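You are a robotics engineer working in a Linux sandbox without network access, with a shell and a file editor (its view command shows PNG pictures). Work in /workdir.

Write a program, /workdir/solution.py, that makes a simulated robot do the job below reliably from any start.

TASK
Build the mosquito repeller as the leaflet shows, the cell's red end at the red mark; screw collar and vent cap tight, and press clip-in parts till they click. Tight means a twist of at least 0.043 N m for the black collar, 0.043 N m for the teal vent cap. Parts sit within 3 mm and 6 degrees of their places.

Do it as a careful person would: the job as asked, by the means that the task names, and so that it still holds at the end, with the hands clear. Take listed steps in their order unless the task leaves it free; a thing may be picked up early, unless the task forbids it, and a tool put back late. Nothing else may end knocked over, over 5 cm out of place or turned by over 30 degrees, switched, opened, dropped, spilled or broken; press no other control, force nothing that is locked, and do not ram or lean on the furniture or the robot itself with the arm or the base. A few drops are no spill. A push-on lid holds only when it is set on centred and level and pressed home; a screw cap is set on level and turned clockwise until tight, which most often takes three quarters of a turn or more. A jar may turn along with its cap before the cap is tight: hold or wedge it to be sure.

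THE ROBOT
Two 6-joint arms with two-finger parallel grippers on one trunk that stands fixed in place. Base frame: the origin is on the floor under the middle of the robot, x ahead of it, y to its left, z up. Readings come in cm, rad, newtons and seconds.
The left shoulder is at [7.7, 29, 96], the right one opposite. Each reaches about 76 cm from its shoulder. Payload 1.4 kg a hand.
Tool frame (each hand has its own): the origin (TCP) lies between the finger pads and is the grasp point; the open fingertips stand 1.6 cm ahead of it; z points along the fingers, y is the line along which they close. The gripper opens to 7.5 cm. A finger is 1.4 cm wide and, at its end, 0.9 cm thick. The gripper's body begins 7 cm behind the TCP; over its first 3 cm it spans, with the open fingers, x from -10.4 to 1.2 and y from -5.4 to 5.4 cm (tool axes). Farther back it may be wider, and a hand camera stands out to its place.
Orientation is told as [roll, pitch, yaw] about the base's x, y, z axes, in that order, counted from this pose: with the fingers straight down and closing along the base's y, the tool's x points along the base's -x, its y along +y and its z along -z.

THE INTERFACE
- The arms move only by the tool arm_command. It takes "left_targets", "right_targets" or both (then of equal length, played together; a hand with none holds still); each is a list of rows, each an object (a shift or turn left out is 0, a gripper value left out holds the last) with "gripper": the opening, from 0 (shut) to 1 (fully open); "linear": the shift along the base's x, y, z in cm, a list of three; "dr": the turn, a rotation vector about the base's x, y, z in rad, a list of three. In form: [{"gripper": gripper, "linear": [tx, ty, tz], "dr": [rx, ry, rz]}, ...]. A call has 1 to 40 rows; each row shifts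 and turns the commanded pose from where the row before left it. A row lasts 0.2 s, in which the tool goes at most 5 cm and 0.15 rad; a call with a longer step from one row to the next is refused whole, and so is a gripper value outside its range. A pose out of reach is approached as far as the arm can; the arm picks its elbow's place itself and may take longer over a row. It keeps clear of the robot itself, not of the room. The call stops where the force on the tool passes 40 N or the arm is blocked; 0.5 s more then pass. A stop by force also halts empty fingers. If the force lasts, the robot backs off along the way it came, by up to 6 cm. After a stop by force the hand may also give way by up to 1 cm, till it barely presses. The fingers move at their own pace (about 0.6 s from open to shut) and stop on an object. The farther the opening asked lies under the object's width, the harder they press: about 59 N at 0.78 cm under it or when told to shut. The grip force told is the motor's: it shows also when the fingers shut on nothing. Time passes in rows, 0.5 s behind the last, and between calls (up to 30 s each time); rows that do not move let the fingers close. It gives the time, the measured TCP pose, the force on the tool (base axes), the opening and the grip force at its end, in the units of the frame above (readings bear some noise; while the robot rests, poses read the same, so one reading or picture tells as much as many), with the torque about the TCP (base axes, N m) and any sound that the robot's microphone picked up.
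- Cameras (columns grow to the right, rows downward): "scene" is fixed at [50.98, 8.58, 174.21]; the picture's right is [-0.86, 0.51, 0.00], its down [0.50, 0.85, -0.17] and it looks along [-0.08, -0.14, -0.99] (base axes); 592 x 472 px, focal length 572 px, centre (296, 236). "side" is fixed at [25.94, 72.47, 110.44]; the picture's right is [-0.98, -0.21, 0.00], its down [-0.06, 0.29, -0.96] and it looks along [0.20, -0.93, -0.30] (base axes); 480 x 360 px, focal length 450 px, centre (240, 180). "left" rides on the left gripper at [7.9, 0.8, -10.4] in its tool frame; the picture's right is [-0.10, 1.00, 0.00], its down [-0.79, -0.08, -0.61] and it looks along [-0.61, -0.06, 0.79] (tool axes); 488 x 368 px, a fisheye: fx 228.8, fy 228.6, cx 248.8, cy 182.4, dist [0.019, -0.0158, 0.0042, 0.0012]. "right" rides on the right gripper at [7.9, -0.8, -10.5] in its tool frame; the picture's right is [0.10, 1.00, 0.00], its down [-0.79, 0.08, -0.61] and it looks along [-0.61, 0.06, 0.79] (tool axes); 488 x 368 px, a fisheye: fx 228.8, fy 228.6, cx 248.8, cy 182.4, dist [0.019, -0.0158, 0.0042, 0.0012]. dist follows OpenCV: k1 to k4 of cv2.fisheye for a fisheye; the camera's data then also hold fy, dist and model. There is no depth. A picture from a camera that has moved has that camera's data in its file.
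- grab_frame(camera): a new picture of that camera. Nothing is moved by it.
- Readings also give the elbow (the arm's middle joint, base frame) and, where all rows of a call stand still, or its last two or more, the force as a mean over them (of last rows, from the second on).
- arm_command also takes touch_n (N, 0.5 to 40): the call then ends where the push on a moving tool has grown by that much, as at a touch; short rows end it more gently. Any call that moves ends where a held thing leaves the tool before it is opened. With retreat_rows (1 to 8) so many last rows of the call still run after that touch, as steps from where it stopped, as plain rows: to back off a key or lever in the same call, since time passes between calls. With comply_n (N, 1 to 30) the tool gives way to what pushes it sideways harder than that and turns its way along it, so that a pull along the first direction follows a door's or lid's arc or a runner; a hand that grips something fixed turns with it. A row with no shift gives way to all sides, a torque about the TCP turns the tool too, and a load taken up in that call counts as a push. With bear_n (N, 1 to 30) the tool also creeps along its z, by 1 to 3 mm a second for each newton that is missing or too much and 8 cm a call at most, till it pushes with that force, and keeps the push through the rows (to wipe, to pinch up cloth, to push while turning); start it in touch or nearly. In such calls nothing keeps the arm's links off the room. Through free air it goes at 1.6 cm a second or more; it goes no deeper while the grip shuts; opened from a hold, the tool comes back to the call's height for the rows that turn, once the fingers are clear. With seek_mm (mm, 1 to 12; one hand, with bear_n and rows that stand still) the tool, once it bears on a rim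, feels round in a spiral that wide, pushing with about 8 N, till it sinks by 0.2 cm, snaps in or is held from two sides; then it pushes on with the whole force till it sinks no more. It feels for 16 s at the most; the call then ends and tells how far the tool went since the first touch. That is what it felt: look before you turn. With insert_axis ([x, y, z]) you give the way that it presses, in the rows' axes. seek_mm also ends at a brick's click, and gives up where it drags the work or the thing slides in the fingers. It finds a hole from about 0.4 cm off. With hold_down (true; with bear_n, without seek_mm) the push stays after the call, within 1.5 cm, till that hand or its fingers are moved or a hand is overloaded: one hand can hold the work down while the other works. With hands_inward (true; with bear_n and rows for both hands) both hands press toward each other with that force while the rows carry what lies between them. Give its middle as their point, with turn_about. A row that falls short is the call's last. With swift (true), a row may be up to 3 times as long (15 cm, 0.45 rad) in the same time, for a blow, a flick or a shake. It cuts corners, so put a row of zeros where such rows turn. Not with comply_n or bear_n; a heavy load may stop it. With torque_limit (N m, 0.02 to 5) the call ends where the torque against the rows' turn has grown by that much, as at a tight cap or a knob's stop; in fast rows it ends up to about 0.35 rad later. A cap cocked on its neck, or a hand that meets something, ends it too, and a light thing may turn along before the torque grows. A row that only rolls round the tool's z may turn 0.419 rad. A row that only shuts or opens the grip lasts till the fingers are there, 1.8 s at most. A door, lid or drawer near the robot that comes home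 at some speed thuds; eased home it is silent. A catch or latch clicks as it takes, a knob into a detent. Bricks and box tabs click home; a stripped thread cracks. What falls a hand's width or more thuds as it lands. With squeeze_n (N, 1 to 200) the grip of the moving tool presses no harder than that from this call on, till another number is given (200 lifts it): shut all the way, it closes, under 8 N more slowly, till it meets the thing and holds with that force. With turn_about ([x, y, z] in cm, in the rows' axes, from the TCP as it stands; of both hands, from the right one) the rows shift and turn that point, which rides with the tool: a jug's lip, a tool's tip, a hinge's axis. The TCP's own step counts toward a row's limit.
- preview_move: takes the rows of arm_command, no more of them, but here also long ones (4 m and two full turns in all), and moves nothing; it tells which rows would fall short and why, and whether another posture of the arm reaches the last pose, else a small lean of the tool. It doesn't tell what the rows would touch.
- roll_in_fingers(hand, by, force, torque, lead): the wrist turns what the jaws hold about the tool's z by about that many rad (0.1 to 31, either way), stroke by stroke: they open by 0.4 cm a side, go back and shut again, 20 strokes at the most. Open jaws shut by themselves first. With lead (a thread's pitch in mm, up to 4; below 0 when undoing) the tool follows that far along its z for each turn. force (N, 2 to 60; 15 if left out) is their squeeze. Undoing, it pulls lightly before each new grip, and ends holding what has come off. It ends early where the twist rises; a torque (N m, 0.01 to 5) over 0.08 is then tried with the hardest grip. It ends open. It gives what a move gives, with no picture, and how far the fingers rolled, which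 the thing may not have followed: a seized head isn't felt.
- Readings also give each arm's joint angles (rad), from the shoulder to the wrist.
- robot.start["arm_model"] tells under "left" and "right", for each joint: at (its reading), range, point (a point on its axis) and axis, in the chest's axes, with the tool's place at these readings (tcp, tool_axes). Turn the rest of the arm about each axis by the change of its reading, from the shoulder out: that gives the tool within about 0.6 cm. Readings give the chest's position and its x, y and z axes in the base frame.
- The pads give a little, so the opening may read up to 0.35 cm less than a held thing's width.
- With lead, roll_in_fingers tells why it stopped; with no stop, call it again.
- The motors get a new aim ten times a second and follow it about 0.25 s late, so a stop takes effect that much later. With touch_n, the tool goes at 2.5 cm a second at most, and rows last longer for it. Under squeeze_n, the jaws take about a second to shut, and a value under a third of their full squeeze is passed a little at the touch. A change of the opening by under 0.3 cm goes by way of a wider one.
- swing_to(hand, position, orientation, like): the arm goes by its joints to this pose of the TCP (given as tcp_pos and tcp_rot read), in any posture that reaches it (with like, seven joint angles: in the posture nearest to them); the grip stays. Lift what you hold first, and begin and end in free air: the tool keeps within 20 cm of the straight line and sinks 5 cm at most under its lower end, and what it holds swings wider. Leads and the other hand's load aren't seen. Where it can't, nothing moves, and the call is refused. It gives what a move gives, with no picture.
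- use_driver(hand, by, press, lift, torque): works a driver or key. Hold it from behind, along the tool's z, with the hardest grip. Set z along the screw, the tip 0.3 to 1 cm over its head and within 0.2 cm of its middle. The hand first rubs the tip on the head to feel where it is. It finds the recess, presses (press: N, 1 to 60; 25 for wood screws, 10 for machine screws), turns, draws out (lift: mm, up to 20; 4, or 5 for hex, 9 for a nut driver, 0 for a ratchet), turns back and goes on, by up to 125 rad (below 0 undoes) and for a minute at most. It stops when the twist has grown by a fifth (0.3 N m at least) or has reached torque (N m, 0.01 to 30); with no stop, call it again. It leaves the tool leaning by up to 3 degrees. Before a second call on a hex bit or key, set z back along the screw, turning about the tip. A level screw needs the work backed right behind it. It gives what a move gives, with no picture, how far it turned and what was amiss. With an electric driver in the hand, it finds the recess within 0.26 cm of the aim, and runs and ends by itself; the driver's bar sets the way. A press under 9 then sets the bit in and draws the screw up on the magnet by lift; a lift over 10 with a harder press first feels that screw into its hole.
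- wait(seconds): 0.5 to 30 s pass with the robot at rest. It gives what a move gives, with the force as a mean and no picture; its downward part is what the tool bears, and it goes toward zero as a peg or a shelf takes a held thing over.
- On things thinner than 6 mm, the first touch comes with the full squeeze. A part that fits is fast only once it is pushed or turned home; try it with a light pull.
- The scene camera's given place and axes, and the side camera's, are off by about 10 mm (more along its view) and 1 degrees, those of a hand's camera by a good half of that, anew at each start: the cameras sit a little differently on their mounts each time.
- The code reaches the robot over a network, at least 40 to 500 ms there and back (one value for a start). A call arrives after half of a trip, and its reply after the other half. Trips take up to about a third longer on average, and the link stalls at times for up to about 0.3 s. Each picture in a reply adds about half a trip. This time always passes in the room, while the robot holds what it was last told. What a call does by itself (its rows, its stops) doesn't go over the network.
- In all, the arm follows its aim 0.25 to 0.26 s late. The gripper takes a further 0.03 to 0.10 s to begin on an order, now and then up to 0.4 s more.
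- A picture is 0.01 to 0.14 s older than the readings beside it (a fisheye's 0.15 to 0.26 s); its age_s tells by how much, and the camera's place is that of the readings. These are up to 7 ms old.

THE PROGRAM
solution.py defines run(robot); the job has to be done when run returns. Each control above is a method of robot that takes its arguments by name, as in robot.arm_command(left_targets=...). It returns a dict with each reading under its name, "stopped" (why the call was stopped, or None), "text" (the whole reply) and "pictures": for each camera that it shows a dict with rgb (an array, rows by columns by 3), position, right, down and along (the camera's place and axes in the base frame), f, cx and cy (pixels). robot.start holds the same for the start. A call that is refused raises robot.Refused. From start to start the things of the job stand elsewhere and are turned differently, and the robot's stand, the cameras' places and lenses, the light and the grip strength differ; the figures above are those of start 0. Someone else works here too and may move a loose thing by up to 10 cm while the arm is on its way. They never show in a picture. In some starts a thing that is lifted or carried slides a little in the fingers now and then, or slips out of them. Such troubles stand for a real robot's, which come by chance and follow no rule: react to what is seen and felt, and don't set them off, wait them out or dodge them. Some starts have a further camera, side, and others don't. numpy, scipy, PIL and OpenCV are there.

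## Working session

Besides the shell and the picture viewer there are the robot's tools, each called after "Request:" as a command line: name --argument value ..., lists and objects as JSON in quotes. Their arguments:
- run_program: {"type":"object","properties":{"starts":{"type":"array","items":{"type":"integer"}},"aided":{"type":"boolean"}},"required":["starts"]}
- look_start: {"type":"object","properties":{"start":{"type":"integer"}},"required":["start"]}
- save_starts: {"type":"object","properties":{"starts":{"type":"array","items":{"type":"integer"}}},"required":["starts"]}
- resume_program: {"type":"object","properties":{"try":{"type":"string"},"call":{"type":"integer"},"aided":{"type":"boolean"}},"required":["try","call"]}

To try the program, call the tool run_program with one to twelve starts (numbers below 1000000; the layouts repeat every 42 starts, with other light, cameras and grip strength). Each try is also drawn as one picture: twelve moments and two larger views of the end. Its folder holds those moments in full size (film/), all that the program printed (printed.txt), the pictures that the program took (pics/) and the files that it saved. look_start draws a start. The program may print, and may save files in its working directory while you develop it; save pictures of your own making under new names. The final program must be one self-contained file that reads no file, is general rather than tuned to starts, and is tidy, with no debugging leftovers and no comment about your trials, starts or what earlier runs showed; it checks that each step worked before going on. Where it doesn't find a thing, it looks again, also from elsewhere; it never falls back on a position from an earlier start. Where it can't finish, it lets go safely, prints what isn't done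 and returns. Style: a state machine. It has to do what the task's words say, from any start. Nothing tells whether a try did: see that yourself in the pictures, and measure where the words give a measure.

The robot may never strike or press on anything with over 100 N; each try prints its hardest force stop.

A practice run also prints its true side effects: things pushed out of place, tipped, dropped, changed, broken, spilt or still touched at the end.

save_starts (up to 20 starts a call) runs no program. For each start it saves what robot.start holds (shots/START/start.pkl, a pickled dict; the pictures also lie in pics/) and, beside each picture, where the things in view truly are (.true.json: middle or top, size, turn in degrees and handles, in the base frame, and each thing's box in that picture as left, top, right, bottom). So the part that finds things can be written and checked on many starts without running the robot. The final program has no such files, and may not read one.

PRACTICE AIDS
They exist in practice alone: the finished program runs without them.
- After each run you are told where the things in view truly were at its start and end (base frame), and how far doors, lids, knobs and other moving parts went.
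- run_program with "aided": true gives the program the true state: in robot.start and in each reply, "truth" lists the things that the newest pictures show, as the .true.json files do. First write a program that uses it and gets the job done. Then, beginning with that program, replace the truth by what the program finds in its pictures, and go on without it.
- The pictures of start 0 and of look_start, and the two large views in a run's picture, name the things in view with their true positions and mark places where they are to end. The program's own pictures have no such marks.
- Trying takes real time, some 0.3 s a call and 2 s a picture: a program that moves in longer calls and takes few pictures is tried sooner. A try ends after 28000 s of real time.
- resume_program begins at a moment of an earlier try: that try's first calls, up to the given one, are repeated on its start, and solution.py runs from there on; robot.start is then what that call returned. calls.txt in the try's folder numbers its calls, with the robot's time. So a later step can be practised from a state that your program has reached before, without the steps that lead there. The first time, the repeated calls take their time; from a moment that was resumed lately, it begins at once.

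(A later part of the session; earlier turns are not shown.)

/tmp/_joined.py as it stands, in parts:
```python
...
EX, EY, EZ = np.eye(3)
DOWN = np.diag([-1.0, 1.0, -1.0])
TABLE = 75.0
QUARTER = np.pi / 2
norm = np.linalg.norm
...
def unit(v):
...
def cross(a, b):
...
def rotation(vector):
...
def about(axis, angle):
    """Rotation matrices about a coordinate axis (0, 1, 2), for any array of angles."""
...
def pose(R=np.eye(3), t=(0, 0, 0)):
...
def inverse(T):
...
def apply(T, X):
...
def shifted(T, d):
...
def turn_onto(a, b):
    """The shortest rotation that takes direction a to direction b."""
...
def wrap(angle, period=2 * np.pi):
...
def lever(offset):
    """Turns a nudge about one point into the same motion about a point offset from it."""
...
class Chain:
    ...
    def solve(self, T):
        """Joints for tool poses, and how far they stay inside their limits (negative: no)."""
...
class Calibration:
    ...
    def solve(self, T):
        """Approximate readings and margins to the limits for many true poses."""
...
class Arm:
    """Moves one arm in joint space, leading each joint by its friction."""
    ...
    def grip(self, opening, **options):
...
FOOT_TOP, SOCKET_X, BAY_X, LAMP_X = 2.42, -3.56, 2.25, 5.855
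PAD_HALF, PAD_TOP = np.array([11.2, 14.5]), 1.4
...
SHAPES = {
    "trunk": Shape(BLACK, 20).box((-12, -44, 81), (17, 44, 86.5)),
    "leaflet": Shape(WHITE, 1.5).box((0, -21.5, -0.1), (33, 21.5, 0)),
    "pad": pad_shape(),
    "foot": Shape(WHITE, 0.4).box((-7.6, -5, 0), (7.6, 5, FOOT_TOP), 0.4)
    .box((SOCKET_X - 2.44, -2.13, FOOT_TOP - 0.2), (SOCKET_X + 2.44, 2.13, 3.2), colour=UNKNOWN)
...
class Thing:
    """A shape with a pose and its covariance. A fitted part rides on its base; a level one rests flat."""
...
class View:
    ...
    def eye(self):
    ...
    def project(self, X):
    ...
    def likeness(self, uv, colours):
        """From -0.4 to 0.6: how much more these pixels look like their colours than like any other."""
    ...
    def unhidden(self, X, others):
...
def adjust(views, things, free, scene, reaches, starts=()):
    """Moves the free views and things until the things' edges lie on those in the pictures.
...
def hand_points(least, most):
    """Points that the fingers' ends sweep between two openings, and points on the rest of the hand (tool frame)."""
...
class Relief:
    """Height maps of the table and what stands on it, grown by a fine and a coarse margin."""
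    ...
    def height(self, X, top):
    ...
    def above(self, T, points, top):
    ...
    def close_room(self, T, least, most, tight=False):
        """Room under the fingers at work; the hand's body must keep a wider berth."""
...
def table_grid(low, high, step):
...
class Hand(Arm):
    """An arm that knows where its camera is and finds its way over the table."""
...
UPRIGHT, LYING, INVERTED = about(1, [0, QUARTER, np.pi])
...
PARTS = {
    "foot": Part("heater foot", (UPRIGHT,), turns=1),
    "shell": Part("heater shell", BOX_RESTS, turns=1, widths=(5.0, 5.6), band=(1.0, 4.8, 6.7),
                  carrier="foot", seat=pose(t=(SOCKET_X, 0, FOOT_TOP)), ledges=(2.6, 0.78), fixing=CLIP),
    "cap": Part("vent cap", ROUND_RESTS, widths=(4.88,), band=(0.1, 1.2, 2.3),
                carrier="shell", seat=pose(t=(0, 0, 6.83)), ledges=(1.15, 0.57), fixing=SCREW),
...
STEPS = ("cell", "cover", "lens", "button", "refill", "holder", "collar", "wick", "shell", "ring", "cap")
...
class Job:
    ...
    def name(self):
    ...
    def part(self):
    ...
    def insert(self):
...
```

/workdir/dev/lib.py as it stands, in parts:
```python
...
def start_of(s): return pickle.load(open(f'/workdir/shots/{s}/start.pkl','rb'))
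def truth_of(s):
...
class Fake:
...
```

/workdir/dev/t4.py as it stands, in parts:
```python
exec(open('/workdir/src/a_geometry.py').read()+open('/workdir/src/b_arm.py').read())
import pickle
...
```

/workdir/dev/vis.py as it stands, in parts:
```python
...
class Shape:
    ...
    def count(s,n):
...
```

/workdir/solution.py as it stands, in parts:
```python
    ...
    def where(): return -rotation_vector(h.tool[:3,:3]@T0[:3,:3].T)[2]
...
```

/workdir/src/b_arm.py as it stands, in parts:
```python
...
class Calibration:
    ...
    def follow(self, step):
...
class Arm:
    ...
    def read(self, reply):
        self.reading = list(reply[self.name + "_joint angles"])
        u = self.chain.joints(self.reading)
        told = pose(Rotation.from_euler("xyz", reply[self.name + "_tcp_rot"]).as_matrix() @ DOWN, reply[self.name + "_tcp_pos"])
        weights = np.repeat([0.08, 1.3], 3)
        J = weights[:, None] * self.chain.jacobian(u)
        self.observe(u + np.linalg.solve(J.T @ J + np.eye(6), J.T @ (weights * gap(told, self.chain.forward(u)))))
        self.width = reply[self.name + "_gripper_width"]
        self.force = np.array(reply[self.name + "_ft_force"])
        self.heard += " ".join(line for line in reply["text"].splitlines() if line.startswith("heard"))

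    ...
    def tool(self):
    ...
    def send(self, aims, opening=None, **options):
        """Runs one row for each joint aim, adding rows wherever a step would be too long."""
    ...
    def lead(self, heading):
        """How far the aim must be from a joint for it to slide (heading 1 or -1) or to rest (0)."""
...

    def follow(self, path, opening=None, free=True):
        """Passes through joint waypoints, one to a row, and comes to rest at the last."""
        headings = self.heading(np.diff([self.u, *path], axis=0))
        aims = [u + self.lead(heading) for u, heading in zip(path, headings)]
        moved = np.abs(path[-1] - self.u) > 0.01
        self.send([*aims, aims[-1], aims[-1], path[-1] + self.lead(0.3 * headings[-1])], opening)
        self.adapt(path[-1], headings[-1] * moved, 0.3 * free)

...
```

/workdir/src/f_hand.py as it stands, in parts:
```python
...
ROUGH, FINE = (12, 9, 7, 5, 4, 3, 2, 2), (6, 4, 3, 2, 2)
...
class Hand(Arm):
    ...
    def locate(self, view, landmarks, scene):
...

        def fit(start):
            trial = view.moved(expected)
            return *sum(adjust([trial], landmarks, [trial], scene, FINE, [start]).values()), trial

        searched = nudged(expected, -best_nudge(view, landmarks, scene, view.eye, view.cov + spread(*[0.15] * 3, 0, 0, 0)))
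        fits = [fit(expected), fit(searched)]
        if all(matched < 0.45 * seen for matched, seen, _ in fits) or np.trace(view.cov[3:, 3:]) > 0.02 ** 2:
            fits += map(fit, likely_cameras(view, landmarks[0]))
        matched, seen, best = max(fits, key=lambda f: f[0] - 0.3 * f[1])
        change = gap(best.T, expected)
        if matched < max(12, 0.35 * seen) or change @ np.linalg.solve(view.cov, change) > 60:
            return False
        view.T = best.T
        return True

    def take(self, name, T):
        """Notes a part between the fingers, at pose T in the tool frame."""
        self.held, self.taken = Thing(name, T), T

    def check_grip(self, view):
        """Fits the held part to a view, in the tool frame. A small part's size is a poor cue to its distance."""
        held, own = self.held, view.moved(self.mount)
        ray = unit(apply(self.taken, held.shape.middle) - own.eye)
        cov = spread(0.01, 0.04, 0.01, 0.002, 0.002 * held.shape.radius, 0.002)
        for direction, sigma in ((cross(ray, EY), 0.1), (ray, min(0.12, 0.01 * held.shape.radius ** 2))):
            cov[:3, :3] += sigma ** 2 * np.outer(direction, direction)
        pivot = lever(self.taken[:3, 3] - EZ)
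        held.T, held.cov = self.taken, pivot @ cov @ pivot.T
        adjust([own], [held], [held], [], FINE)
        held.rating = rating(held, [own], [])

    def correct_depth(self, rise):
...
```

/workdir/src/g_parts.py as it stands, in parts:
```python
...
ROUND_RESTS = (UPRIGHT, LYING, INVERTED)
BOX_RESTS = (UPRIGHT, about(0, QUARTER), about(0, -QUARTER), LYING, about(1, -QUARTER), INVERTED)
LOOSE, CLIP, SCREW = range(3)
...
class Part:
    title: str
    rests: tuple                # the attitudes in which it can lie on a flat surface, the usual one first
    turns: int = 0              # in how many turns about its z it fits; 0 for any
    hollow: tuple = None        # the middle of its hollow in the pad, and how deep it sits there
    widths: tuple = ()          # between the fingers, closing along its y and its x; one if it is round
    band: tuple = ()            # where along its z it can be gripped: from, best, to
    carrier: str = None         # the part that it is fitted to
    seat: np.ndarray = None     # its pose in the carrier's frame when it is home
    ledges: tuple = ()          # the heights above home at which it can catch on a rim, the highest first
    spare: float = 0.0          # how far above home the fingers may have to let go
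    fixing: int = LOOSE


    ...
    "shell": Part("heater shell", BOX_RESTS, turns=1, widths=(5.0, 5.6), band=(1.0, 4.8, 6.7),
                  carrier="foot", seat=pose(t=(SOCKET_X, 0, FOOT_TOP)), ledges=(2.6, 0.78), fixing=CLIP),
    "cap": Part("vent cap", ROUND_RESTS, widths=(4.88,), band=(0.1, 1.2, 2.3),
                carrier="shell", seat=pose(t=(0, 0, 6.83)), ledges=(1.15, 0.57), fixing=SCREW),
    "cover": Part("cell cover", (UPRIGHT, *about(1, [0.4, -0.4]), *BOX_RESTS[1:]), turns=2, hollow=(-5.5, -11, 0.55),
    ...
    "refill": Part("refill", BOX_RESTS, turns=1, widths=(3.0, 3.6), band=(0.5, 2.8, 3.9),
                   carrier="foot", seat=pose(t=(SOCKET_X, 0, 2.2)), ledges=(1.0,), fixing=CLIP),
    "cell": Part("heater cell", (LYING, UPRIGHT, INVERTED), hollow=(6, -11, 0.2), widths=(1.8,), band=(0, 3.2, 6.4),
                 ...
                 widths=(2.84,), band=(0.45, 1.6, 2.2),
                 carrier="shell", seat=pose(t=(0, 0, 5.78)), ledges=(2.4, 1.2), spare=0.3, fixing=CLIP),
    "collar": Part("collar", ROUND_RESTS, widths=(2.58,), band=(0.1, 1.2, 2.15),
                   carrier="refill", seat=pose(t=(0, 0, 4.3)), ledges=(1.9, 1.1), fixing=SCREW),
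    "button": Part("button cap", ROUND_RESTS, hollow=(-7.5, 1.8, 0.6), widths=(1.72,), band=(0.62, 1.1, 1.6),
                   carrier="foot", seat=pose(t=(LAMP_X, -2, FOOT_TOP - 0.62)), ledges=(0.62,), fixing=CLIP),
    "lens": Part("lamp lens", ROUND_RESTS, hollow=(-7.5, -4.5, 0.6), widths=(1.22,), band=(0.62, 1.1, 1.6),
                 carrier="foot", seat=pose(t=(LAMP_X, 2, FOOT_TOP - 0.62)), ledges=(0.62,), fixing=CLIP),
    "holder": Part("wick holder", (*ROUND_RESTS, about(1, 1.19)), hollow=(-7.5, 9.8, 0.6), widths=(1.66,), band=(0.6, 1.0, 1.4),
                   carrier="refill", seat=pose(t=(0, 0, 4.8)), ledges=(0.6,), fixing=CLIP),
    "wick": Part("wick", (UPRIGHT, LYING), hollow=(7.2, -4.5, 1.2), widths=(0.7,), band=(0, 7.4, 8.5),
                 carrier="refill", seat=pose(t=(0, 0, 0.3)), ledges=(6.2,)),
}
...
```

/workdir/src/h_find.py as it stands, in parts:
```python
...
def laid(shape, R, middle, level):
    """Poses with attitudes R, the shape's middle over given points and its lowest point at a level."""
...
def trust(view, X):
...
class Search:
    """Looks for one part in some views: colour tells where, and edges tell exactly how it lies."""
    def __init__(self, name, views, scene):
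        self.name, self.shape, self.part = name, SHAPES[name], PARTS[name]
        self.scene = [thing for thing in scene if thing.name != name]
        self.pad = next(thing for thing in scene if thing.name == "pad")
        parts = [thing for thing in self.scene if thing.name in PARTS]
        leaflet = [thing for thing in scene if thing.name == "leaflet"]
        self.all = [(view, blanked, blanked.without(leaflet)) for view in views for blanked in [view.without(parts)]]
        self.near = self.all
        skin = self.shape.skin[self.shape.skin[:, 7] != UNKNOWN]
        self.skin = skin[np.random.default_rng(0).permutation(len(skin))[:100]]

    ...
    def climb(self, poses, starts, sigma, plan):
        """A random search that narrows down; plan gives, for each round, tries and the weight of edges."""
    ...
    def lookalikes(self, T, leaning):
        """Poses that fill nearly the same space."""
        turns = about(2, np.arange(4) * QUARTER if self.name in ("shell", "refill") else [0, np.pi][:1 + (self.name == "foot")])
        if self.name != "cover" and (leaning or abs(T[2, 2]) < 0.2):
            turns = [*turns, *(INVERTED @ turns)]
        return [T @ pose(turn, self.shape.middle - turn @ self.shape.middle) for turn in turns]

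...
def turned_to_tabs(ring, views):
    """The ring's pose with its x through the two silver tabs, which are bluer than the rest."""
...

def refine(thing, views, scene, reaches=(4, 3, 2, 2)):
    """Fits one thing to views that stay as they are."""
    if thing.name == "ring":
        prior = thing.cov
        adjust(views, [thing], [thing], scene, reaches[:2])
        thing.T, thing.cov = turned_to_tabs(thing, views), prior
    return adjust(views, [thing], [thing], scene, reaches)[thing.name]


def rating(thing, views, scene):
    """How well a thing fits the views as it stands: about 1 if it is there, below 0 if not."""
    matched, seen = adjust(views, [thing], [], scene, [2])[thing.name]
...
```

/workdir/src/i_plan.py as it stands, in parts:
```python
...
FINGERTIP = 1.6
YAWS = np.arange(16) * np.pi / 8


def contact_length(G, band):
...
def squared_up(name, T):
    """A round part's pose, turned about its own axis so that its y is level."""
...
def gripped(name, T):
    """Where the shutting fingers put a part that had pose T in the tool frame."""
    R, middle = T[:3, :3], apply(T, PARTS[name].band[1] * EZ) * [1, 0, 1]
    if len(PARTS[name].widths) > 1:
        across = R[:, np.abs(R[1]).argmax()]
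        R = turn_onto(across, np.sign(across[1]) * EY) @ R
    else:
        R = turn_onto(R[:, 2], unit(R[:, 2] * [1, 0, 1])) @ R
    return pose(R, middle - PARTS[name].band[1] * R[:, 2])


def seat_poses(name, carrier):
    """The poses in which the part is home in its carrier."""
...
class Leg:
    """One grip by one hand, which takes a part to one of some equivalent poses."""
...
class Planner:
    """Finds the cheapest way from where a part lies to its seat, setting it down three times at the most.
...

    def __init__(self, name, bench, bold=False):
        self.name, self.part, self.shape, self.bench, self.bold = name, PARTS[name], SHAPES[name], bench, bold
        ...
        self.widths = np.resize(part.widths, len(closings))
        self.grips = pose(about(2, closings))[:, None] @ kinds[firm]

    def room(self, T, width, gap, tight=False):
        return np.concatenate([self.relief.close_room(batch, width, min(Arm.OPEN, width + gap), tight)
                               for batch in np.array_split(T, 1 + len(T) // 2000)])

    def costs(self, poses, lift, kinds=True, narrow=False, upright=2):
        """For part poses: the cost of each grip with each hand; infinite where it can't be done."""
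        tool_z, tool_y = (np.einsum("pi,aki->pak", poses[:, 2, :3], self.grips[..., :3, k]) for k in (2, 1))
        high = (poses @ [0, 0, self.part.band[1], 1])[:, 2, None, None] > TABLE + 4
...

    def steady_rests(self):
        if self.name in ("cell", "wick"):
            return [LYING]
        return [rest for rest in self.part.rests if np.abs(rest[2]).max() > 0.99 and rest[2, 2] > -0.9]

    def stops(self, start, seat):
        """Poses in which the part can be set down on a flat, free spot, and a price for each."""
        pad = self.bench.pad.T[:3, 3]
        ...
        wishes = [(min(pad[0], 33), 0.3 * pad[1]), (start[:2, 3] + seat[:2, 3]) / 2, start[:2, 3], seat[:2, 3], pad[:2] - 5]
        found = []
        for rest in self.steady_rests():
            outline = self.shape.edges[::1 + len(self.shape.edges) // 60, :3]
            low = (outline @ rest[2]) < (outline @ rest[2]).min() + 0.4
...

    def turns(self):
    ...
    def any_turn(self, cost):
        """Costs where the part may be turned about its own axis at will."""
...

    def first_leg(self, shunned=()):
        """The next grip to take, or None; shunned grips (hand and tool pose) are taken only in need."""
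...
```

```bash
cd /workdir; export OMP_NUM_THREADS=1; python3 - <<'E'
import sys;sys.path.insert(0,'dev')
from lib import *
rows={}
for s in range(42):
    t=truth_of(s);p=np.array(t['pad']['centre'][:2])
    for k,v in t.items():
        if k in('pad','foot','cell','wick'): continue
        d=np.array(v['centre'][:2])-p;e=np.abs(d)-PAD_HALF;edge=e.max()
        if v['tilt']>3 and not(k=='cover' and 20<v['tilt']<25 and edge>5) or 0<edge<SHAPES[k].radius+1.2:
            rows.setdefault(k,[]).append(f"{s}:({d[0]:.1f},{d[1]:.1f})e{edge:.1f} t{v['tilt']} y{v['yaw']:.0f} z{v['foot_top_z'][0]-75:.1f}-{v['foot_top_z'][1]-75:.1f}")
for k,r in rows.items(): print(k,'; '.join(r))
E
(python3 dev/t12.py 0 2 > /tmp/p0 &  python3 dev/t12.py 1 2 > /tmp/p1; wait; cat /tmp/p0 /tmp/p1 | sort -n)
```

```text
refill 1:(-11.3,17.1)e2.6 t0 y-18 z0.0-5.4; 5:(0.9,20.8)e6.3 t90 y-1 z0.0-3.0; 13:(2.9,18.3)e3.8 t90 y112 z0.0-3.0; 15:(-2.2,19.8)e5.3 t90 y-155 z0.0-3.0; 32:(9.9,17.4)e2.9 t0 y-95 z0.0-5.4; 37:(-2.0,19.8)e5.3 t90 y32 z0.0-3.0; 39:(-10.0,17.2)e2.7 t0 y29 z0.0-5.4
holder 2:(-12.7,7.6)e1.5 t68 y94 z-0.2-1.8; 6:(2.5,15.7)e1.2 t0 y-166 z0.0-1.4; 7:(-8.6,15.5)e1.0 t0 y39 z0.0-1.4; 12:(-9.2,15.6)e1.1 t0 y-163 z0.0-1.4; 14:(-13.3,8.6)e2.1 t90 y-87 z-0.3-2.0; 18:(-7.1,16.0)e1.5 t68 y134 z-0.5-2.0; 21:(-5.2,16.6)e2.1 t0 y112 z0.0-1.4; 24:(-10.6,15.6)e1.1 t0 y-64 z0.0-1.4; 29:(-1.2,16.6)e2.1 t0 y51 z0.0-1.4; 38:(0.9,16.2)e1.7 t0 y169 z0.0-1.4
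cap 2:(-3.8,16.0)e1.5 t24 y0 z0.0-4.1; 3:(-3.0,17.3)e2.8 t0 y-25 z0.0-2.4; 4:(-1.8,16.1)e1.6 t22 y7 z-0.1-4.2; 6:(8.8,15.5)e1.0 t28 y168 z-0.2-4.7; 9:(-0.9,15.8)e1.3 t26 y-30 z-0.4-4.7; 18:(1.9,18.3)e3.8 t0 y-97 z0.0-2.4; 24:(0.3,15.9)e1.4 t24 y-118 z-0.3-4.5; 32:(-12.1,3.2)e0.9 t30 y132 z-0.5-5.0; 41:(6.8,18.3)e3.8 t0 y-90 z0.0-2.4
lens 3:(-13.2,-11.1)e2.0 t68 y-90 z-0.4-1.6; 4:(-12.1,-1.6)e0.9 t0 y-133 z0.0-1.6; 7:(4.9,-15.2)e0.7 t0 y-26 z0.0-1.6; 8:(-7.5,-14.9)e0.4 t5 y114 z0.7-2.4; 13:(-12.0,-3.4)e0.8 t0 y163 z0.0-1.6; 15:(-7.3,-17.5)e3.0 t180 y-149 z0.0-1.6; 21:(6.0,-15.7)e1.2 t0 y32 z0.0-1.6; 25:(-11.7,-9.4)e0.5 t7 y-134 z0.6-2.4; 26:(-8.9,-15.3)e0.8 t0 y85 z0.0-1.6; 27:(-12.1,-4.3)e0.9 t0 y145 z0.0-1.6; 30:(-10.1,-15.3)e0.8 t0 y150 z0.0-1.6; 31:(-15.1,-12.3)e3.9 t180 y167 z0.0-1.6; 32:(-13.1,-12.4)e1.9 t90 y89 z-0.1-1.4; 33:(-12.1,-1.6)e0.9 t0 y132 z0.0-1.6; 39:(-12.2,-0.9)e1.0 t0 y-148 z0.0-1.6
ring 4:(8.6,17.0)e2.5 t0 y-170 z0.0-2.2; 7:(7.8,16.6)e2.1 t0 y163 z0.0-2.2; 9:(-8.8,15.9)e1.4 t33 y-149 z-0.7-3.3; 12:(8.9,16.1)e1.6 t0 y119 z0.0-2.2; 19:(-13.4,2.7)e2.2 t90 y-93 z0.0-2.8; 21:(-1.1,15.9)e1.4 t0 y71 z0.0-2.2; 22:(3.5,17.0)e2.5 t0 y167 z0.0-2.2; 25:(-1.9,16.2)e1.7 t0 y-63 z0.0-2.2; 26:(-13.2,1.9)e2.0 t90 y-90 z0.0-2.8; 33:(6.8,16.0)e1.5 t0 y125 z0.0-2.2; 39:(9.8,17.2)e2.7 t0 y-80 z0.0-2.2; 40:(-4.6,16.4)e1.9 t0 y168 z0.0-2.2
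cover 5:(-11.4,-13.0)e0.2 t35 y17 z-0.4-2.7; 7:(-12.5,-13.5)e1.3 t12 y-52 z-0.2-3.4; 10:(-0.9,-20.1)e5.6 t0 y-16 z0.0-1.9; 11:(3.3,-20.0)e5.5 t0 y114 z0.0-1.9; 18:(8.0,-19.4)e4.9 t0 y-72 z0.0-1.9; 19:(-7.1,-19.7)e5.2 t0 y-96 z0.0-1.9; 20:(-0.3,-20.2)e5.7 t0 y165 z0.0-1.9; 24:(-10.8,-18.4)e3.9 t180 y-88 z0.0-1.9; 27:(-9.2,-15.7)e1.2 t35 y-133 z-0.4-2.7; 29:(-1.9,-18.7)e4.2 t6 y-14 z-0.1-2.8; 33:(8.1,-20.0)e5.5 t0 y115 z0.0-1.9; 34:(-12.0,-17.3)e2.8 t42 y-178 z-0.4-2.8; 39:(2.9,-18.8)e4.3 t0 y66 z0.0-1.9; 40:(0.6,-18.2)e3.7 t37 y-132 z-0.4-2.7
collar 5:(8.6,-17.5)e3.0 t90 y-178 z-0.4-3.0; 6:(7.9,-16.9)e2.4 t0 y7 z0.0-2.2; 21:(-14.1,-9.9)e2.9 t90 y87 z-0.5-3.1; 23:(-1.9,-17.0)e2.5 t0 y-70 z0.0-2.2; 27:(2.9,-16.4)e1.9 t0 y-179 z0.0-2.2; 31:(-4.6,-17.1)e2.6 t0 y-64 z0.0-2.2; 32:(-14.4,-3.2)e3.2 t90 y-77 z-0.4-3.0; 35:(3.4,-16.1)e1.6 t34 y-85 z-0.1-3.5; 37:(8.9,-16.3)e1.8 t0 y24 z0.0-2.2; 38:(5.0,-17.0)e2.5 t0 y-130 z0.0-2.2; 39:(10.5,-16.0)e1.5 t0 y4 z0.0-2.2; 40:(-14.8,-7.9)e3.6 t90 y-99 z-0.5-3.1
shell 5:(8.3,17.7)e3.2 t0 y-167 z0.0-7.4; 23:(7.8,15.9)e1.4 t22 y35 z0.0-9.6; 25:(10.6,19.6)e5.1 t90 y180 z0.0-7.4
button 9:(5.3,17.8)e3.3 t180 y-21 z0.0-1.6; 11:(2.1,16.6)e2.1 t64 y-5 z-0.5-2.1; 15:(-6.8,16.9)e2.4 t90 y3 z-0.4-2.1; 32:(-4.4,18.9)e4.4 t180 y128 z0.0-1.6; 37:(-4.3,16.2)e1.7 t0 y-168 z0.0-1.6
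0 12s wick:L5
1 7s
2 4s hold:bFAIL
3 13s lens:bR4L wick:R5L5
4 12s wick:R5
5 8s cove:bFAIL refi:L11R5L
6 7s
7 9s cove:bR1L hold:bL1
8 3s
9 8s butt:bFAIL
10 11s cell:R1L-2
11 6s butt:bFAIL
12 8s
13 10s lens:bL refi:L9L4L
14 13s hold:bR9R5L
15 15s lens:bFAIL butt:bR11R4L1 wick:L5
16 6s
17 6s wick:L5
18 12s hold:bR5L
19 3s ring:bFAIL
20 5s
21 6s coll:R9R5L
22 8s
23 9s
24 7s cove:R16L4L
25 6s wick:L5 shel:bFAIL
26 13s ring:bFAIL
27 6s cove:bFAIL
28 10s wick:R5
29 11s
30 5s
31 7s lens:bFAIL
32 15s lens:bR9R5L butt:bFAIL coll:R9R5L
33 12s
34 3s cove:bFAIL
35 8s
36 5s
37 15s cell:R2L-2 butt:bL2 refi:R10R5L
38 8s wick:L5
39 7s lens:bR
40 9s cove:bFAIL
41 3s
```

```bash
cd /workdir; cp -r src /tmp/src_ctx4; python3 - <<'E'
import re
def sub(f,a,b,n=1):
    s=open(f).read();assert s.count(a)>=1,(f,a);open(f,'w').write(s.replace(a,b) if n==0 else s.replace(a,b,n))
g='src/g_parts.py'
sub(g,"""    spare: float = 0.0 ""","""    throat: float = 0.3         # how far below such a rim it must get to be surely in
    spare: float = 0.0 """)
sub(g,"ledges=(2.6, 0.78), fixing=CLIP","ledges=(2.1, 0.78), fixing=CLIP")
sub(g,"ledges=(1.15, 0.57), fixing=SCREW","ledges=(0.57,), fixing=SCREW")
sub(g,"seat=pose(t=(SOCKET_X, 0, 2.2)), ledges=(1.0,), fixing=CLIP)","seat=pose(t=(SOCKET_X, 0, 2.0)), ledges=(1.2,))")
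sub(g,"seat=pose(t=(0, 0, 5.78)), ledges=(2.4, 1.2), spare=0.3, fixing=CLIP","seat=pose(t=(0, 0, 6.41)), ledges=(1.66, 0.42), fixing=CLIP")
sub(g,"seat=pose(t=(0, 0, 4.3)), ledges=(1.9, 1.1)","seat=pose(t=(0, 0, 4.28)), ledges=(1.92, 1.12)")
sub(g,"seat=pose(t=(0, 0, 0.3)), ledges=(6.2,))","seat=pose(t=(0, 0, 0.4)), ledges=(6.1,), throat=0.6)")
sub(g,'Part("button cap", ROUND_RESTS,','Part("button cap", PLUG_RESTS,')
sub(g,'Part("lamp lens", ROUND_RESTS,','Part("lamp lens", PLUG_RESTS,')
sub(g,'(*ROUND_RESTS, about(1, 1.19)), hollow','PLUG_RESTS, hollow')
sub(g,"BOX_RESTS = (","PLUG_RESTS = (*ROUND_RESTS, about(1, 1.16))\nBOX_RESTS = (")

b='src/b_arm.py'
sub(b,'''        self.force = np.array(reply[self.name + "_ft_force"])
''','''        self.twist = reply[self.name + "_ft_torque"][2]
''')
sub(b,'''    def follow(self, path, opening=None, free=True):
        """Passes through joint waypoints, one to a row, and comes to rest at the last."""
''','''    def follow(self, path, opening=None, free=True, ease=True):
        """Passes through joint waypoints, one to a row; at the last it eases off or keeps up its pull."""
''')
sub(b,"self.send([*aims, aims[-1], aims[-1], path[-1] + self.lead(0.3 * headings[-1])], opening)",
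"self.send([*aims, aims[-1], *[aims[-1], path[-1] + self.lead(0.3 * headings[-1])] * ease], opening)")

f='src/f_hand.py'
sub(f,'''        pivot = lever(self.taken[:3, 3] - EZ)
        held.T, held.cov = self.taken, pivot @ cov @ pivot.T
        adjust([own], [held], [held], [], FINE)
        held.rating = rating(held, [own], [])
''','''
        def fit(start):
            pivot = lever(start[:3, 3] - EZ)
            trial = Thing(held.name, start, pivot @ cov @ pivot.T)
            adjust([own], [trial], [trial], [], FINE)
            trial.rating = rating(trial, [own], [])
            return trial

        self.held = fit(self.taken)
        if self.held.rating < 0.7:
            slid = fit(self.slid_pose(own))
            if slid.rating > max(self.held.rating + 0.2, 0.4):
                self.held, self.taken = slid, slid.T

    def slid_pose(self, own):
        """The held part's pose if it has slid down between the fingers, or swung in them."""
        down = unit(-self.tool[2, :3] * [1, 0, 1])

        def poses(p):
            swing = about(1, p[:, 2])
            return pose(swing, EZ - swing @ EZ + np.outer(p[:, 0], down) + np.outer(p[:, 1], cross(down, EY))) @ self.taken

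        search = Search(self.held.name, [own], [])
        sigma = np.array([0.25 * self.held.shape.radius, 0.04, 0.15])
        return search.climb(poses, np.zeros(3), sigma, [(300, 1), (150, 1), (80, 1), (50, 1)])[1]
''')
h='src/h_find.py'
sub(h,'''self.pad = next(thing for thing in scene if thing.name == "pad")''','''self.pad = next((thing for thing in scene if thing.name == "pad"), None)''')
sub(h,'''def refine(thing''','''def turned_to_mark(thing, views, scene):
    """The pose of the shell or the refill, turned half round if its window or label is on the other side."""
    skin = thing.shape.skin
    mark = skin[~np.isin(skin[:, 7], (thing.shape.colour, UNKNOWN))]

    def evidence(T):
        X, total = apply(T, mark[:, :3] + 0.05 * mark[:, 3:6]), 0
        for view in views:
            uv, facing = view.project(X), unit(view.eye - X[0]) @ T[:3, :3] @ mark[0, 3:6]
            contrast = view.likeness(uv, int(mark[0, 7])) - view.likeness(uv, thing.shape.colour)
            clear = view.unhidden(X, [other for other in scene if other.name != thing.name])
            total += max(facing - 0.1, 0) * trust(view, X[0]) * (contrast * clear).mean()
        return total

    return max((thing.T, thing.T @ pose(about(2, np.pi))), key=evidence)


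def refine(thing''')
sub(h,'''        thing.T, thing.cov = turned_to_tabs(thing, views), prior
''','''        thing.T, thing.cov = turned_to_tabs(thing, views), prior
    elif thing.name in ("shell", "refill"):
        prior = thing.cov
        adjust(views, [thing], [thing], scene, reaches[:2])
        thing.T, thing.cov = turned_to_mark(thing, views, scene), prior
''')
sub(h,'''np.arange(4) * QUARTER if self.name in ("shell", "refill") else [0, np.pi][:1 + (self.name == "foot")])''','''{"shell": [0, QUARTER], "refill": [0, QUARTER], "foot": [0, np.pi]}.get(self.name, [0]))''')
E
sed -n '/^def refine/,/^def rating/p' src/h_find.py
```

```text
def refine(thing, views, scene, reaches=(4, 3, 2, 2)):
    """Fits one thing to views that stay as they are."""
    if thing.name == "ring":
        prior = thing.cov
        adjust(views, [thing], [thing], scene, reaches[:2])
        thing.T, thing.cov = turned_to_tabs(thing, views), prior
    elif thing.name in ("shell", "refill"):
        prior = thing.cov
        adjust(views, [thing], [thing], scene, reaches[:2])
        thing.T, thing.cov = turned_to_mark(thing, views, scene), prior
    return adjust(views, [thing], [thing], scene, reaches)[thing.name]


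def rating(thing, views, scene):
```

```bash
cd /workdir; python3 - <<'E'
def sub(f,a,b,n=1):
    s=open(f).read();assert s.count(a)>=1,(f,a);open(f,'w').write(s.replace(a,b) if n==0 else s.replace(a,b,n))
h='src/h_find.py'
sub(h,'''    if thing.name == "ring":
        prior = thing.cov
        adjust(views, [thing], [thing], scene, reaches[:2])
        thing.T, thing.cov = turned_to_tabs(thing, views), prior
    elif thing.name in ("shell", "refill"):
        prior = thing.cov
        adjust(views, [thing], [thing], scene, reaches[:2])
        thing.T, thing.cov = turned_to_mark(thing, views, scene), prior
''','''    if thing.name in ("ring", "shell", "refill"):
        prior = thing.cov
        adjust(views, [thing], [thing], scene, reaches[:2])
        thing.T, thing.cov = turned_to_tabs(thing, views) if thing.name == "ring" else turned_to_mark(thing, views, scene), prior
''')
p='src/i_plan.py'
sub(p,'''YAWS = np.arange(16) * np.pi / 8
''','''YAWS = np.arange(16) * np.pi / 8
SLACK = np.pi / 18      # a part that is let go at this tilt falls onto its base
''')
sub(p,'''    R, middle = T[:3, :3], apply(T, PARTS[name].band[1] * EZ) * [1, 0, 1]
    if len(PARTS[name].widths) > 1:
        across = R[:, np.abs(R[1]).argmax()]
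        R = turn_onto(across, np.sign(across[1]) * EY) @ R
    else:
        R = turn_onto(R[:, 2], unit(R[:, 2] * [1, 0, 1])) @ R
    return pose(R, middle - PARTS[name].band[1] * R[:, 2])
''','''    R, by_ends = T[:3, :3], abs(T[1, 2]) > 0.8
    centre = SHAPES[name].middle if by_ends else PARTS[name].band[1] * EZ
    if by_ends or len(PARTS[name].widths) > 1:
        across = R[:, np.abs(R[1]).argmax()]
        R = turn_onto(across, np.sign(across[1]) * EY) @ R
    else:
        R = turn_onto(R[:, 2], unit(R[:, 2] * [1, 0, 1])) @ R
    return pose(R, apply(T, centre) * [1, 0, 1] - R @ centre)
''')
sub(p,'''    def __init__(self, name, bench, bold=False):''','''    def __init__(self, name, bench, bold=False, by_ends=False):''')
sub(p,'''        self.grips = pose(about(2, closings))[:, None] @ kinds[firm]
''','''        self.grips = pose(about(2, closings))[:, None] @ kinds[firm]
        if by_ends:
            self.widths = np.repeat(np.ptp(self.shape.corners[:, 2]), 2)
            ends = pose(about(0, [QUARTER, -QUARTER]), self.shape.middle) @ pose(t=-part.band[1] * EZ)
            self.grips = ends[:, None] @ kinds[firm]
        traits = np.c_[tilts, depths, offsets][firm]
        apart = [np.abs(wrap(traits[:, None] + [turn, 0, 0] - traits)).sum(2) for turn in (-SLACK, SLACK)]
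        self.beside = [np.where(d.min(1) < 0.01, d.argmin(1), np.arange(len(d))) for d in apart]
''')
sub(p,'''    def steady_rests(self):
        if self.name in ("cell", "wick"):
            return [LYING]
        return [rest for rest in self.part.rests if np.abs(rest[2]).max() > 0.99 and rest[2, 2] > -0.9]

    def stops(self, start, seat):
''','''    def stops(self, start, seat, inverted=False):
''')
sub(p,'''        found = []
        for rest in self.steady_rests():
''','''        rests = [rest for rest in self.part.rests if np.abs(rest[2]).max() > 0.99 and (inverted or rest[2, 2] > -0.9)]
        found = []
        for rest in [LYING] if self.name in ("cell", "wick") else rests:
''')
s=open(p).read();i=s.index('    def first_leg');s=s[:i]+'''    def picks(self, start, shunned):
        """The cost of each grip on the part as it lies; shunned grips (hand and tool pose) are taken only in need."""
        pick = self.costs(start[None], 3.0, narrow=True)[:, 0] + self.weakness
        for hand, tool in shunned:
            pick[self.bench.hands.index(hand)] += 1.5 * (np.abs(start @ self.grips - tool)[..., :3, :3].max((-1, -2)) < 0.45)
        return pick

    def homes(self, seats):
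        """The cost of each grip at the seat. A screwed part needs room for strokes."""
        X = apply(seats[0], self.shape.skin[:, :3])
        lift = (self.relief.height(X, self.relief.exact) - X[:, 2]).max() + 1.5
        home = self.costs(shifted(seats[:self.part.turns or 1], self.part.spare * EZ), lift, narrow=True, upright=12).min(1)
        if self.part.fixing == SCREW:
            home = np.max([np.roll(home, k, 1) for k in range(4)], 0)
        return 2 * self.any_turn(home)

    def leg(self, cost, goals, final):
        if not np.isfinite(cost).any():
            return None
        h, a, k = np.unravel_index(cost.argmin(), cost.shape)
        return Leg(self.bench.hands[h], self.grips[a, k], self.widths[a], goals, final, cost.min())

    def first_leg(self, shunned=()):
        """The next grip on the way to the seat, or None."""
        start = squared_up(self.name, self.bench.things[self.name].T)
        seats = seat_poses(self.name, self.bench.things[self.part.carrier])
        pick, home = self.picks(start, shunned), self.homes(seats)
        options = [(pick + home, seats, True)]
        stops, prices = self.stops(start, seats[0]) if (pick + home).min() > 4.5 and np.isfinite(pick).any() else ((), ())
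        if len(stops):
            useful = np.isfinite(pick).any((0, 1)) | np.isfinite(home).any((0, 1)) | (self.weakness < 1)
            take = self.any_turn(self.costs(stops, 3.0, useful | useful[self.beside].any(0)))
            put = np.minimum(take, np.minimum(*(take[..., k] for k in self.beside)) + 0.7)
            onward = (take + (home + self.weakness)[:, None]).min((0, 2, 3)) + prices + 3
            for _ in range(2):
                later = (put + onward[:, None, None]).min(1) + self.weakness
                onward = np.minimum(onward, (take + later[:, None]).min((0, 2, 3)) + prices + 4)
            k = ((pick[:, None] + put).min((0, 2, 3)) + onward).argmin()
            options.append((pick + put[:, k] + onward[k], stops[k] @ self.turns(), False))
        return self.leg(*min(options, key=lambda option: option[0].min()))

    def freeing_leg(self, shunned=()):
        """Any grip that gets the part out of a tight place and onto a free spot, or None."""
        start = squared_up(self.name, self.bench.things[self.name].T)
        pick = self.picks(start, shunned)
        stops, prices = self.stops(start, start, inverted=True)
        away = norm(stops[:, :2, 3] - start[:2, 3], axis=1) > 2.5
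        if not away.any():
            return None
        put = self.any_turn(self.costs(stops[away], 3.0, np.isfinite(pick).any((0, 1)))) + prices[away, None, None]
        k = (pick[:, None] + put).min((0, 2, 3)).argmin()
        return self.leg(pick + put[:, k], stops[away][k] @ self.turns(), False)


def next_leg(name, bench, shunned=()):
    """The most careful grip that gets a part on its way, or None."""
    legs = (Planner(name, bench, bold).first_leg(shunned) for bold in (False, True))
    freeing = (Planner(name, bench, bold, by_ends).freeing_leg(shunned) for bold in (False, True) for by_ends in (False, True)
               if not by_ends or np.ptp(SHAPES[name].corners[:, 2]) < Arm.OPEN - 1)
    return next(filter(None, legs), None) or next(filter(None, freeing), None)


def better_place(bench):
    """A grip on the foot's socket and a shift that slide the foot to where the left hand works at ease, or None."""
    foot, hand, relief = bench.things["foot"], bench.hands[0], bench.relief("foot")

    def distance(shifts):
        marks = apply(foot.T, [(SOCKET_X, 0, 0), (0, 0, 0), (BAY_X - 2, 0, 0)])
        return norm((marks + shifts[:, None] - hand.chain.base)[..., :2], axis=2).max(1)

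    shifts = (table_grid((-14, -4), (0, 16), 1.0) * [1, 1, 0]).reshape(-1, 3)
    rim = apply(foot.T, foot.shape.edges[::3, :3])
    ends, pad = rim + shifts[:, None], bench.pad.T[:3, 3]
    swept = rim + (shifts[:, None] * np.linspace(0.1, 1, 16)[:, None])[:, :, None]
    cost = np.maximum(distance(shifts) - 38, 0) + 0.2 * norm(shifts, axis=1)
    cost += 3 * (relief.height(swept[:, 4:], relief.coarse) > TABLE + 0.1).any((1, 2))
    cost += 99 * ((relief.height(swept, relief.fine) > TABLE + 0.1).any((1, 2))
                  | (ends[..., 0].min(1) < pad[0] - 15) | (ends[..., 1].mean(1) > pad[1] + 40))
    shift = shifts[cost.argmin()]
    if cost.min() > 99 or distance(np.zeros((1, 3)))[0] < max(43, distance(shift[None])[0] + 2):
        return None
    closings, tilts = (g.ravel() for g in np.meshgrid(np.arange(4), np.arange(-3, 5) * np.pi / 18))
    R = about(2, closings * QUARTER) @ about(1, tilts) @ DOWN
    tips = [SOCKET_X, 0, FOOT_TOP + 0.15] + np.outer(0.6 * np.abs(np.sin(tilts)), EZ)
    tools, widths = foot.T @ pose(R, tips - FINGERTIP * R[..., 2]), np.where(closings % 2, 4.88, 4.26)
    reach = np.min([hand.cal.solve(shifted(tools, d))[1] for d in (0 * EZ, 3 * EZ, shift)], 0)
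    room = np.min([relief.close_room(shifted(tools, share * shift), 4.2, 6.6) for share in (0, 0.5, 1)], 0)
    cost = 2 * tilts ** 2 + 3 * np.maximum(0.3 - reach, 0) + 99 * ((reach < 0.05) | (room < 0))
    k = cost.argmin()
    return Leg(hand, inverse(foot.T) @ tools[k], widths[k], shifted(foot.T, shift), False, cost[k]) if cost[k] < 99 else None
'''
open(p,'w').write(s)
E
cat > dev/t12.py <<'E'
from lib import *
def true_pose(k,t,pad):
    c=np.array(t['centre']);tilt=np.radians(t['tilt']);yaw=np.radians(t['yaw']+90*(k=='pad'));S=SHAPES[k]
    d=c-pad;e=np.abs(d[:2])-PAD_HALF;out=np.sign(d[e.argmax()])*np.eye(3)[e.argmax()]
    if k=='cell': R=about(1,QUARTER)
    elif 3<t['tilt']<50 and k!='cover': R=rotation(np.cross(EZ,out)*tilt)@about(2,yaw)
    elif 3<t['tilt']<50: R=about(2,yaw)@about(1,tilt*np.sign(about(2,yaw)[:,0]@out)) if t['tilt']>20 else rotation(np.cross(EZ,out)*tilt)@about(2,yaw)
    else: R=about(2,yaw)@about(1 if k not in('shell','refill') else 0,tilt)
    T=laid(S,R,c,max(75,t['foot_top_z'][0]))
    return T
class B:
    def __init__(b,s):
        st=start_of(s);b.hands=[]
        for n in('left','right'):
            h=Hand.__new__(Hand);Arm.__init__(h,Fake(st),n);b.hands.append(h)
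        tr=truth_of(s);b.things={'trunk':Thing('trunk',np.eye(4))};b.tr=tr
        for k,t in tr.items(): b.things[k]=Thing(k,true_pose(k,t,np.array(tr['pad']['centre'])))
        b.pad=b.things['pad']
    def relief(b,*w): return Relief([t for k,t in b.things.items() if k not in w])
if __name__=='__main__':
  for s in (range(int(sys.argv[1]),42,int(sys.argv[2])) if len(sys.argv)==3 else map(int,sys.argv[1].split(','))):
    b=B(s);out=[];t0=time.time()
    leg=better_place(b)
    if leg:
        d=leg.goals[:3,3]-b.things['foot'].T[:3,3];b.things['foot'].T=leg.goals
        out.append(f"foot{d[0]:.0f},{d[1]:.0f}t{np.degrees(np.arccos(-leg.grip[2,2])):.0f}>{norm(leg.goals[:2,3]-[6,30]):.0f}")
    for k in STEPS:
        o=k[:4]+':'
        if k not in b.things: out.append(o+'?');b.things[k]=Thing(k,PARTS[k].seat,base=b.things[PARTS[k].carrier]);continue
        for n in range(5):
            leg=Planner(k,b).first_leg()
            if not leg: o+='b';leg=Planner(k,b,True).first_leg()
            if not leg: o+='f';leg=next_leg(k,b)
            if not leg: o+='FAIL';break
            th=round(np.degrees(np.arccos(-(squared_up(k,b.things[k].T)@leg.grip)[2,2]))/10)
            o+=leg.hand.name[0].upper()+(str(th) if th else '')
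            b.things[k].T=leg.goals[0]
            if leg.final: break
        else: o+='FAIL'
        b.things[k]=Thing(k,PARTS[k].seat,base=b.things[PARTS[k].carrier])
        if 'FAIL' in o or 'b' in o[5:] or len(o)>9 or re.search('[345]',o): out.append(o)
    print(s,f'{time.time()-t0:.0f}s',*out,flush=True)
E
sed -i '1s/.*/from lib import *\nimport re/' dev/t12.py; export OMP_NUM_THREADS=1; (python3 dev/t12.py 0 2 > /tmp/p0 &  python3 dev/t12.py 1 2 > /tmp/p1; wait; cat /tmp/p0 /tmp/p1 | sort -n)
```

```text
0 12s refi:R3L wick:L5 shel:L3L
1 9s
2 8s hold:bfFAIL wick:L3
3 14s foot-8,6t20>42 lens:bR2L refi:R3L wick:R5L4 shel:L4L1
4 8s foot-9,4t0>38 lens:R3L hold:L3L wick:R4 ring:L3
5 14s cove:bR4L refi:L1L5L coll:R5L wick:L4
6 8s wick:R3 cap:L3
7 5s lens:R4L hold:bL1 wick:R4
8 4s
9 12s butt:bfLR3L3L wick:L3
10 8s foot-5,8t0>38 wick:R4 shel:R3L
11 8s butt:bfFAIL wick:L3
12 6s wick:R3
13 10s lens:bL refi:L2R5L wick:L4
14 11s foot-7,9t0>38 hold:bR4L wick:R4 shel:R3L
15 15s foot-5,2t0>38 lens:bR5R4L butt:bLRR3L refi:L4L wick:L5 shel:R3L
16 5s wick:R4
17 5s foot-6,8t0>42 cove:R3L wick:L5
18 9s foot-5,2t0>38 wick:R3
19 7s wick:R3 ring:bfRRL5
20 4s
21 5s coll:L4L wick:R3
22 7s foot-5,1t0>37 wick:L4
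23 7s foot-1,11t0>38 wick:R5
24 6s cove:R2L5L wick:L4
25 10s foot-7,9t0>39 wick:L5 shel:bfFAIL
26 11s lens:R4L wick:R4 ring:R4L
27 13s foot-8,9t0>38 cove:bR4L1 lens:R4L butt:R3L wick:R4
28 11s foot-4,7t10>41 refi:R3L shel:L4L1
29 10s foot-9,7t0>38 butt:L4L refi:L3L wick:R3
30 5s lens:R4L wick:L3
31 9s lens:bR3R3L
32 17s foot-5,11t0>38 lens:bRR3L butt:R3R3L refi:R3L coll:R3L wick:R3 cap:L3
33 14s foot-3,8t0>38 lens:L4L wick:R5 ring:R3L
34 9s cove:bfFAIL
35 7s wick:R3
36 5s
37 9s foot-6,4t0>36 refi:RR4L wick:R3
38 8s foot-10,7t10>36 cove:R3L refi:R3L coll:R3L wick:L5
39 6s lens:bR wick:R4
40 14s foot-2,12t0>42 cove:bfFAIL coll:R3L wick:R5L4 shel:R3L
41 3s
```

```bash
cd /workdir; export OMP_NUM_THREADS=1; cat > dev/t22.py <<'E'
from t12 import *
for arg in sys.argv[1:]:
    s,k=arg.split(':');b=B(int(s));leg=better_place(b)
    if leg: b.things['foot'].T=leg.goals
    for j in STEPS[:STEPS.index(k)]: b.things[j]=Thing(j,PARTS[j].seat,base=b.things[PARTS[j].carrier])
    T=b.things[k].T;print(arg,'mid',b.things[k].middle,'rel pad',(b.things[k].middle-b.pad.middle)[:2],'z',T[:3,2],'y',T[:3,1])
    for ends in (0,1):
        p=Planner(k,b,True,ends);start=squared_up(k,T);pick=p.picks(start,());tools=start@p.grips
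        reach=np.max([h.cal.solve(tools)[1] for h in b.hands],0)>.05;ok=(np.abs(tools[...,2,1])<.75)&(tools[...,2,2]<-.45)&np.isfinite(p.widths)[:,None]
        w=p.widths[np.nonzero(ok&reach)[0]];X=tools[ok&reach]
        fr=np.array([p.relief.above(t,hand_points(x,x+.5)[0],p.relief.exact) for t,x in zip(X,w)]);br=np.array([p.relief.above(t,hand_points(x,x+.5)[1],p.relief.coarse)-.3 for t,x in zip(X,w)])
        print('  ends',ends,'picks',np.isfinite(pick).sum(),'likely',ok.sum(),'reach',(ok&reach).sum(),'fingers ok',(fr>.03).sum(),'best %.2f'%fr.max(initial=-9),'body ok',(br>.03).sum(),'stops',len(p.stops(start,start,True)[0]))
E
python3 dev/t22.py 2:holder 11:button 25:shell 34:cover 40:cover 19:ring 9:button
```

```text
2:holder mid [26.1   0.1  75.79] rel pad [-12.7   7.6] z [-0.06  0.92  0.37] y [-1.   -0.07  0.  ]
  ends 0 picks 0 likely 3135 reach 2384 fingers ok 12 best 0.12 body ok 748 stops 90
  ends 1 picks 0 likely 676 reach 506 fingers ok 0 best -0.08 body ok 35 stops 90
11:button mid [40.9   9.1  75.84] rel pad [ 2.1 16.6] z [ 0.9  -0.08  0.44] y [0.09 1.   0.  ]
  ends 0 picks 0 likely 3229 reach 1119 fingers ok 0 best -0.42 body ok 291 stops 90
  ends 1 picks 0 likely 642 reach 621 fingers ok 0 best -0.19 body ok 40 stops 90
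25:shell mid [59.4 12.1 77.5] rel pad [10.6 19.6] z [0. 1. 0.] y [-0. -0.  1.]
  ends 0 picks 0 likely 780 reach 42 fingers ok 0 best -1.42 body ok 0 stops 480
  ends 1 picks 118 likely 874 reach 156 fingers ok 156 best 2.54 body ok 128 stops 480
34:cover mid [ 21.8 -24.8  76.2] rel pad [-12.  -17.3] z [-0.67 -0.02  0.74] y [ 0.03 -1.    0.  ]
  ends 0 picks 0 likely 730 reach 356 fingers ok 0 best -0.68 body ok 0 stops 479
  ends 1 picks 0 likely 536 reach 536 fingers ok 0 best -0.49 body ok 231 stops 479
40:cover mid [ 49.4  -35.7   76.13] rel pad [  0.6 -18.2] z [-0.4  -0.45  0.8 ] y [ 0.74 -0.67  0.  ]
  ends 0 picks 0 likely 788 reach 299 fingers ok 0 best -0.01 body ok 236 stops 480
  ends 1 picks 0 likely 0 reach 0 fingers ok 0 best -9.00 body ok 0 stops 480
19:ring mid [20.4  -9.8  76.39] rel pad [-13.4   2.7] z [-0.05 -1.    0.  ] y [ 1.   -0.05  0.  ]
  ends 0 picks 0 likely 3475 reach 2599 fingers ok 0 best -0.16 body ok 108 stops 90
  ends 1 picks 92 likely 750 reach 607 fingers ok 179 best 1.19 body ok 52 stops 90
9:button mid [49.1 15.3 75.8] rel pad [ 5.3 17.8] z [ 0. -0. -1.] y [0.36 0.93 0.  ]
  ends 0 picks 296 likely 5936 reach 2817 fingers ok 657 best 0.45 body ok 678 stops 90
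  ends 1 picks 0 likely 0 reach 0 fingers ok 0 best -9.00 body ok 0 stops 90
```

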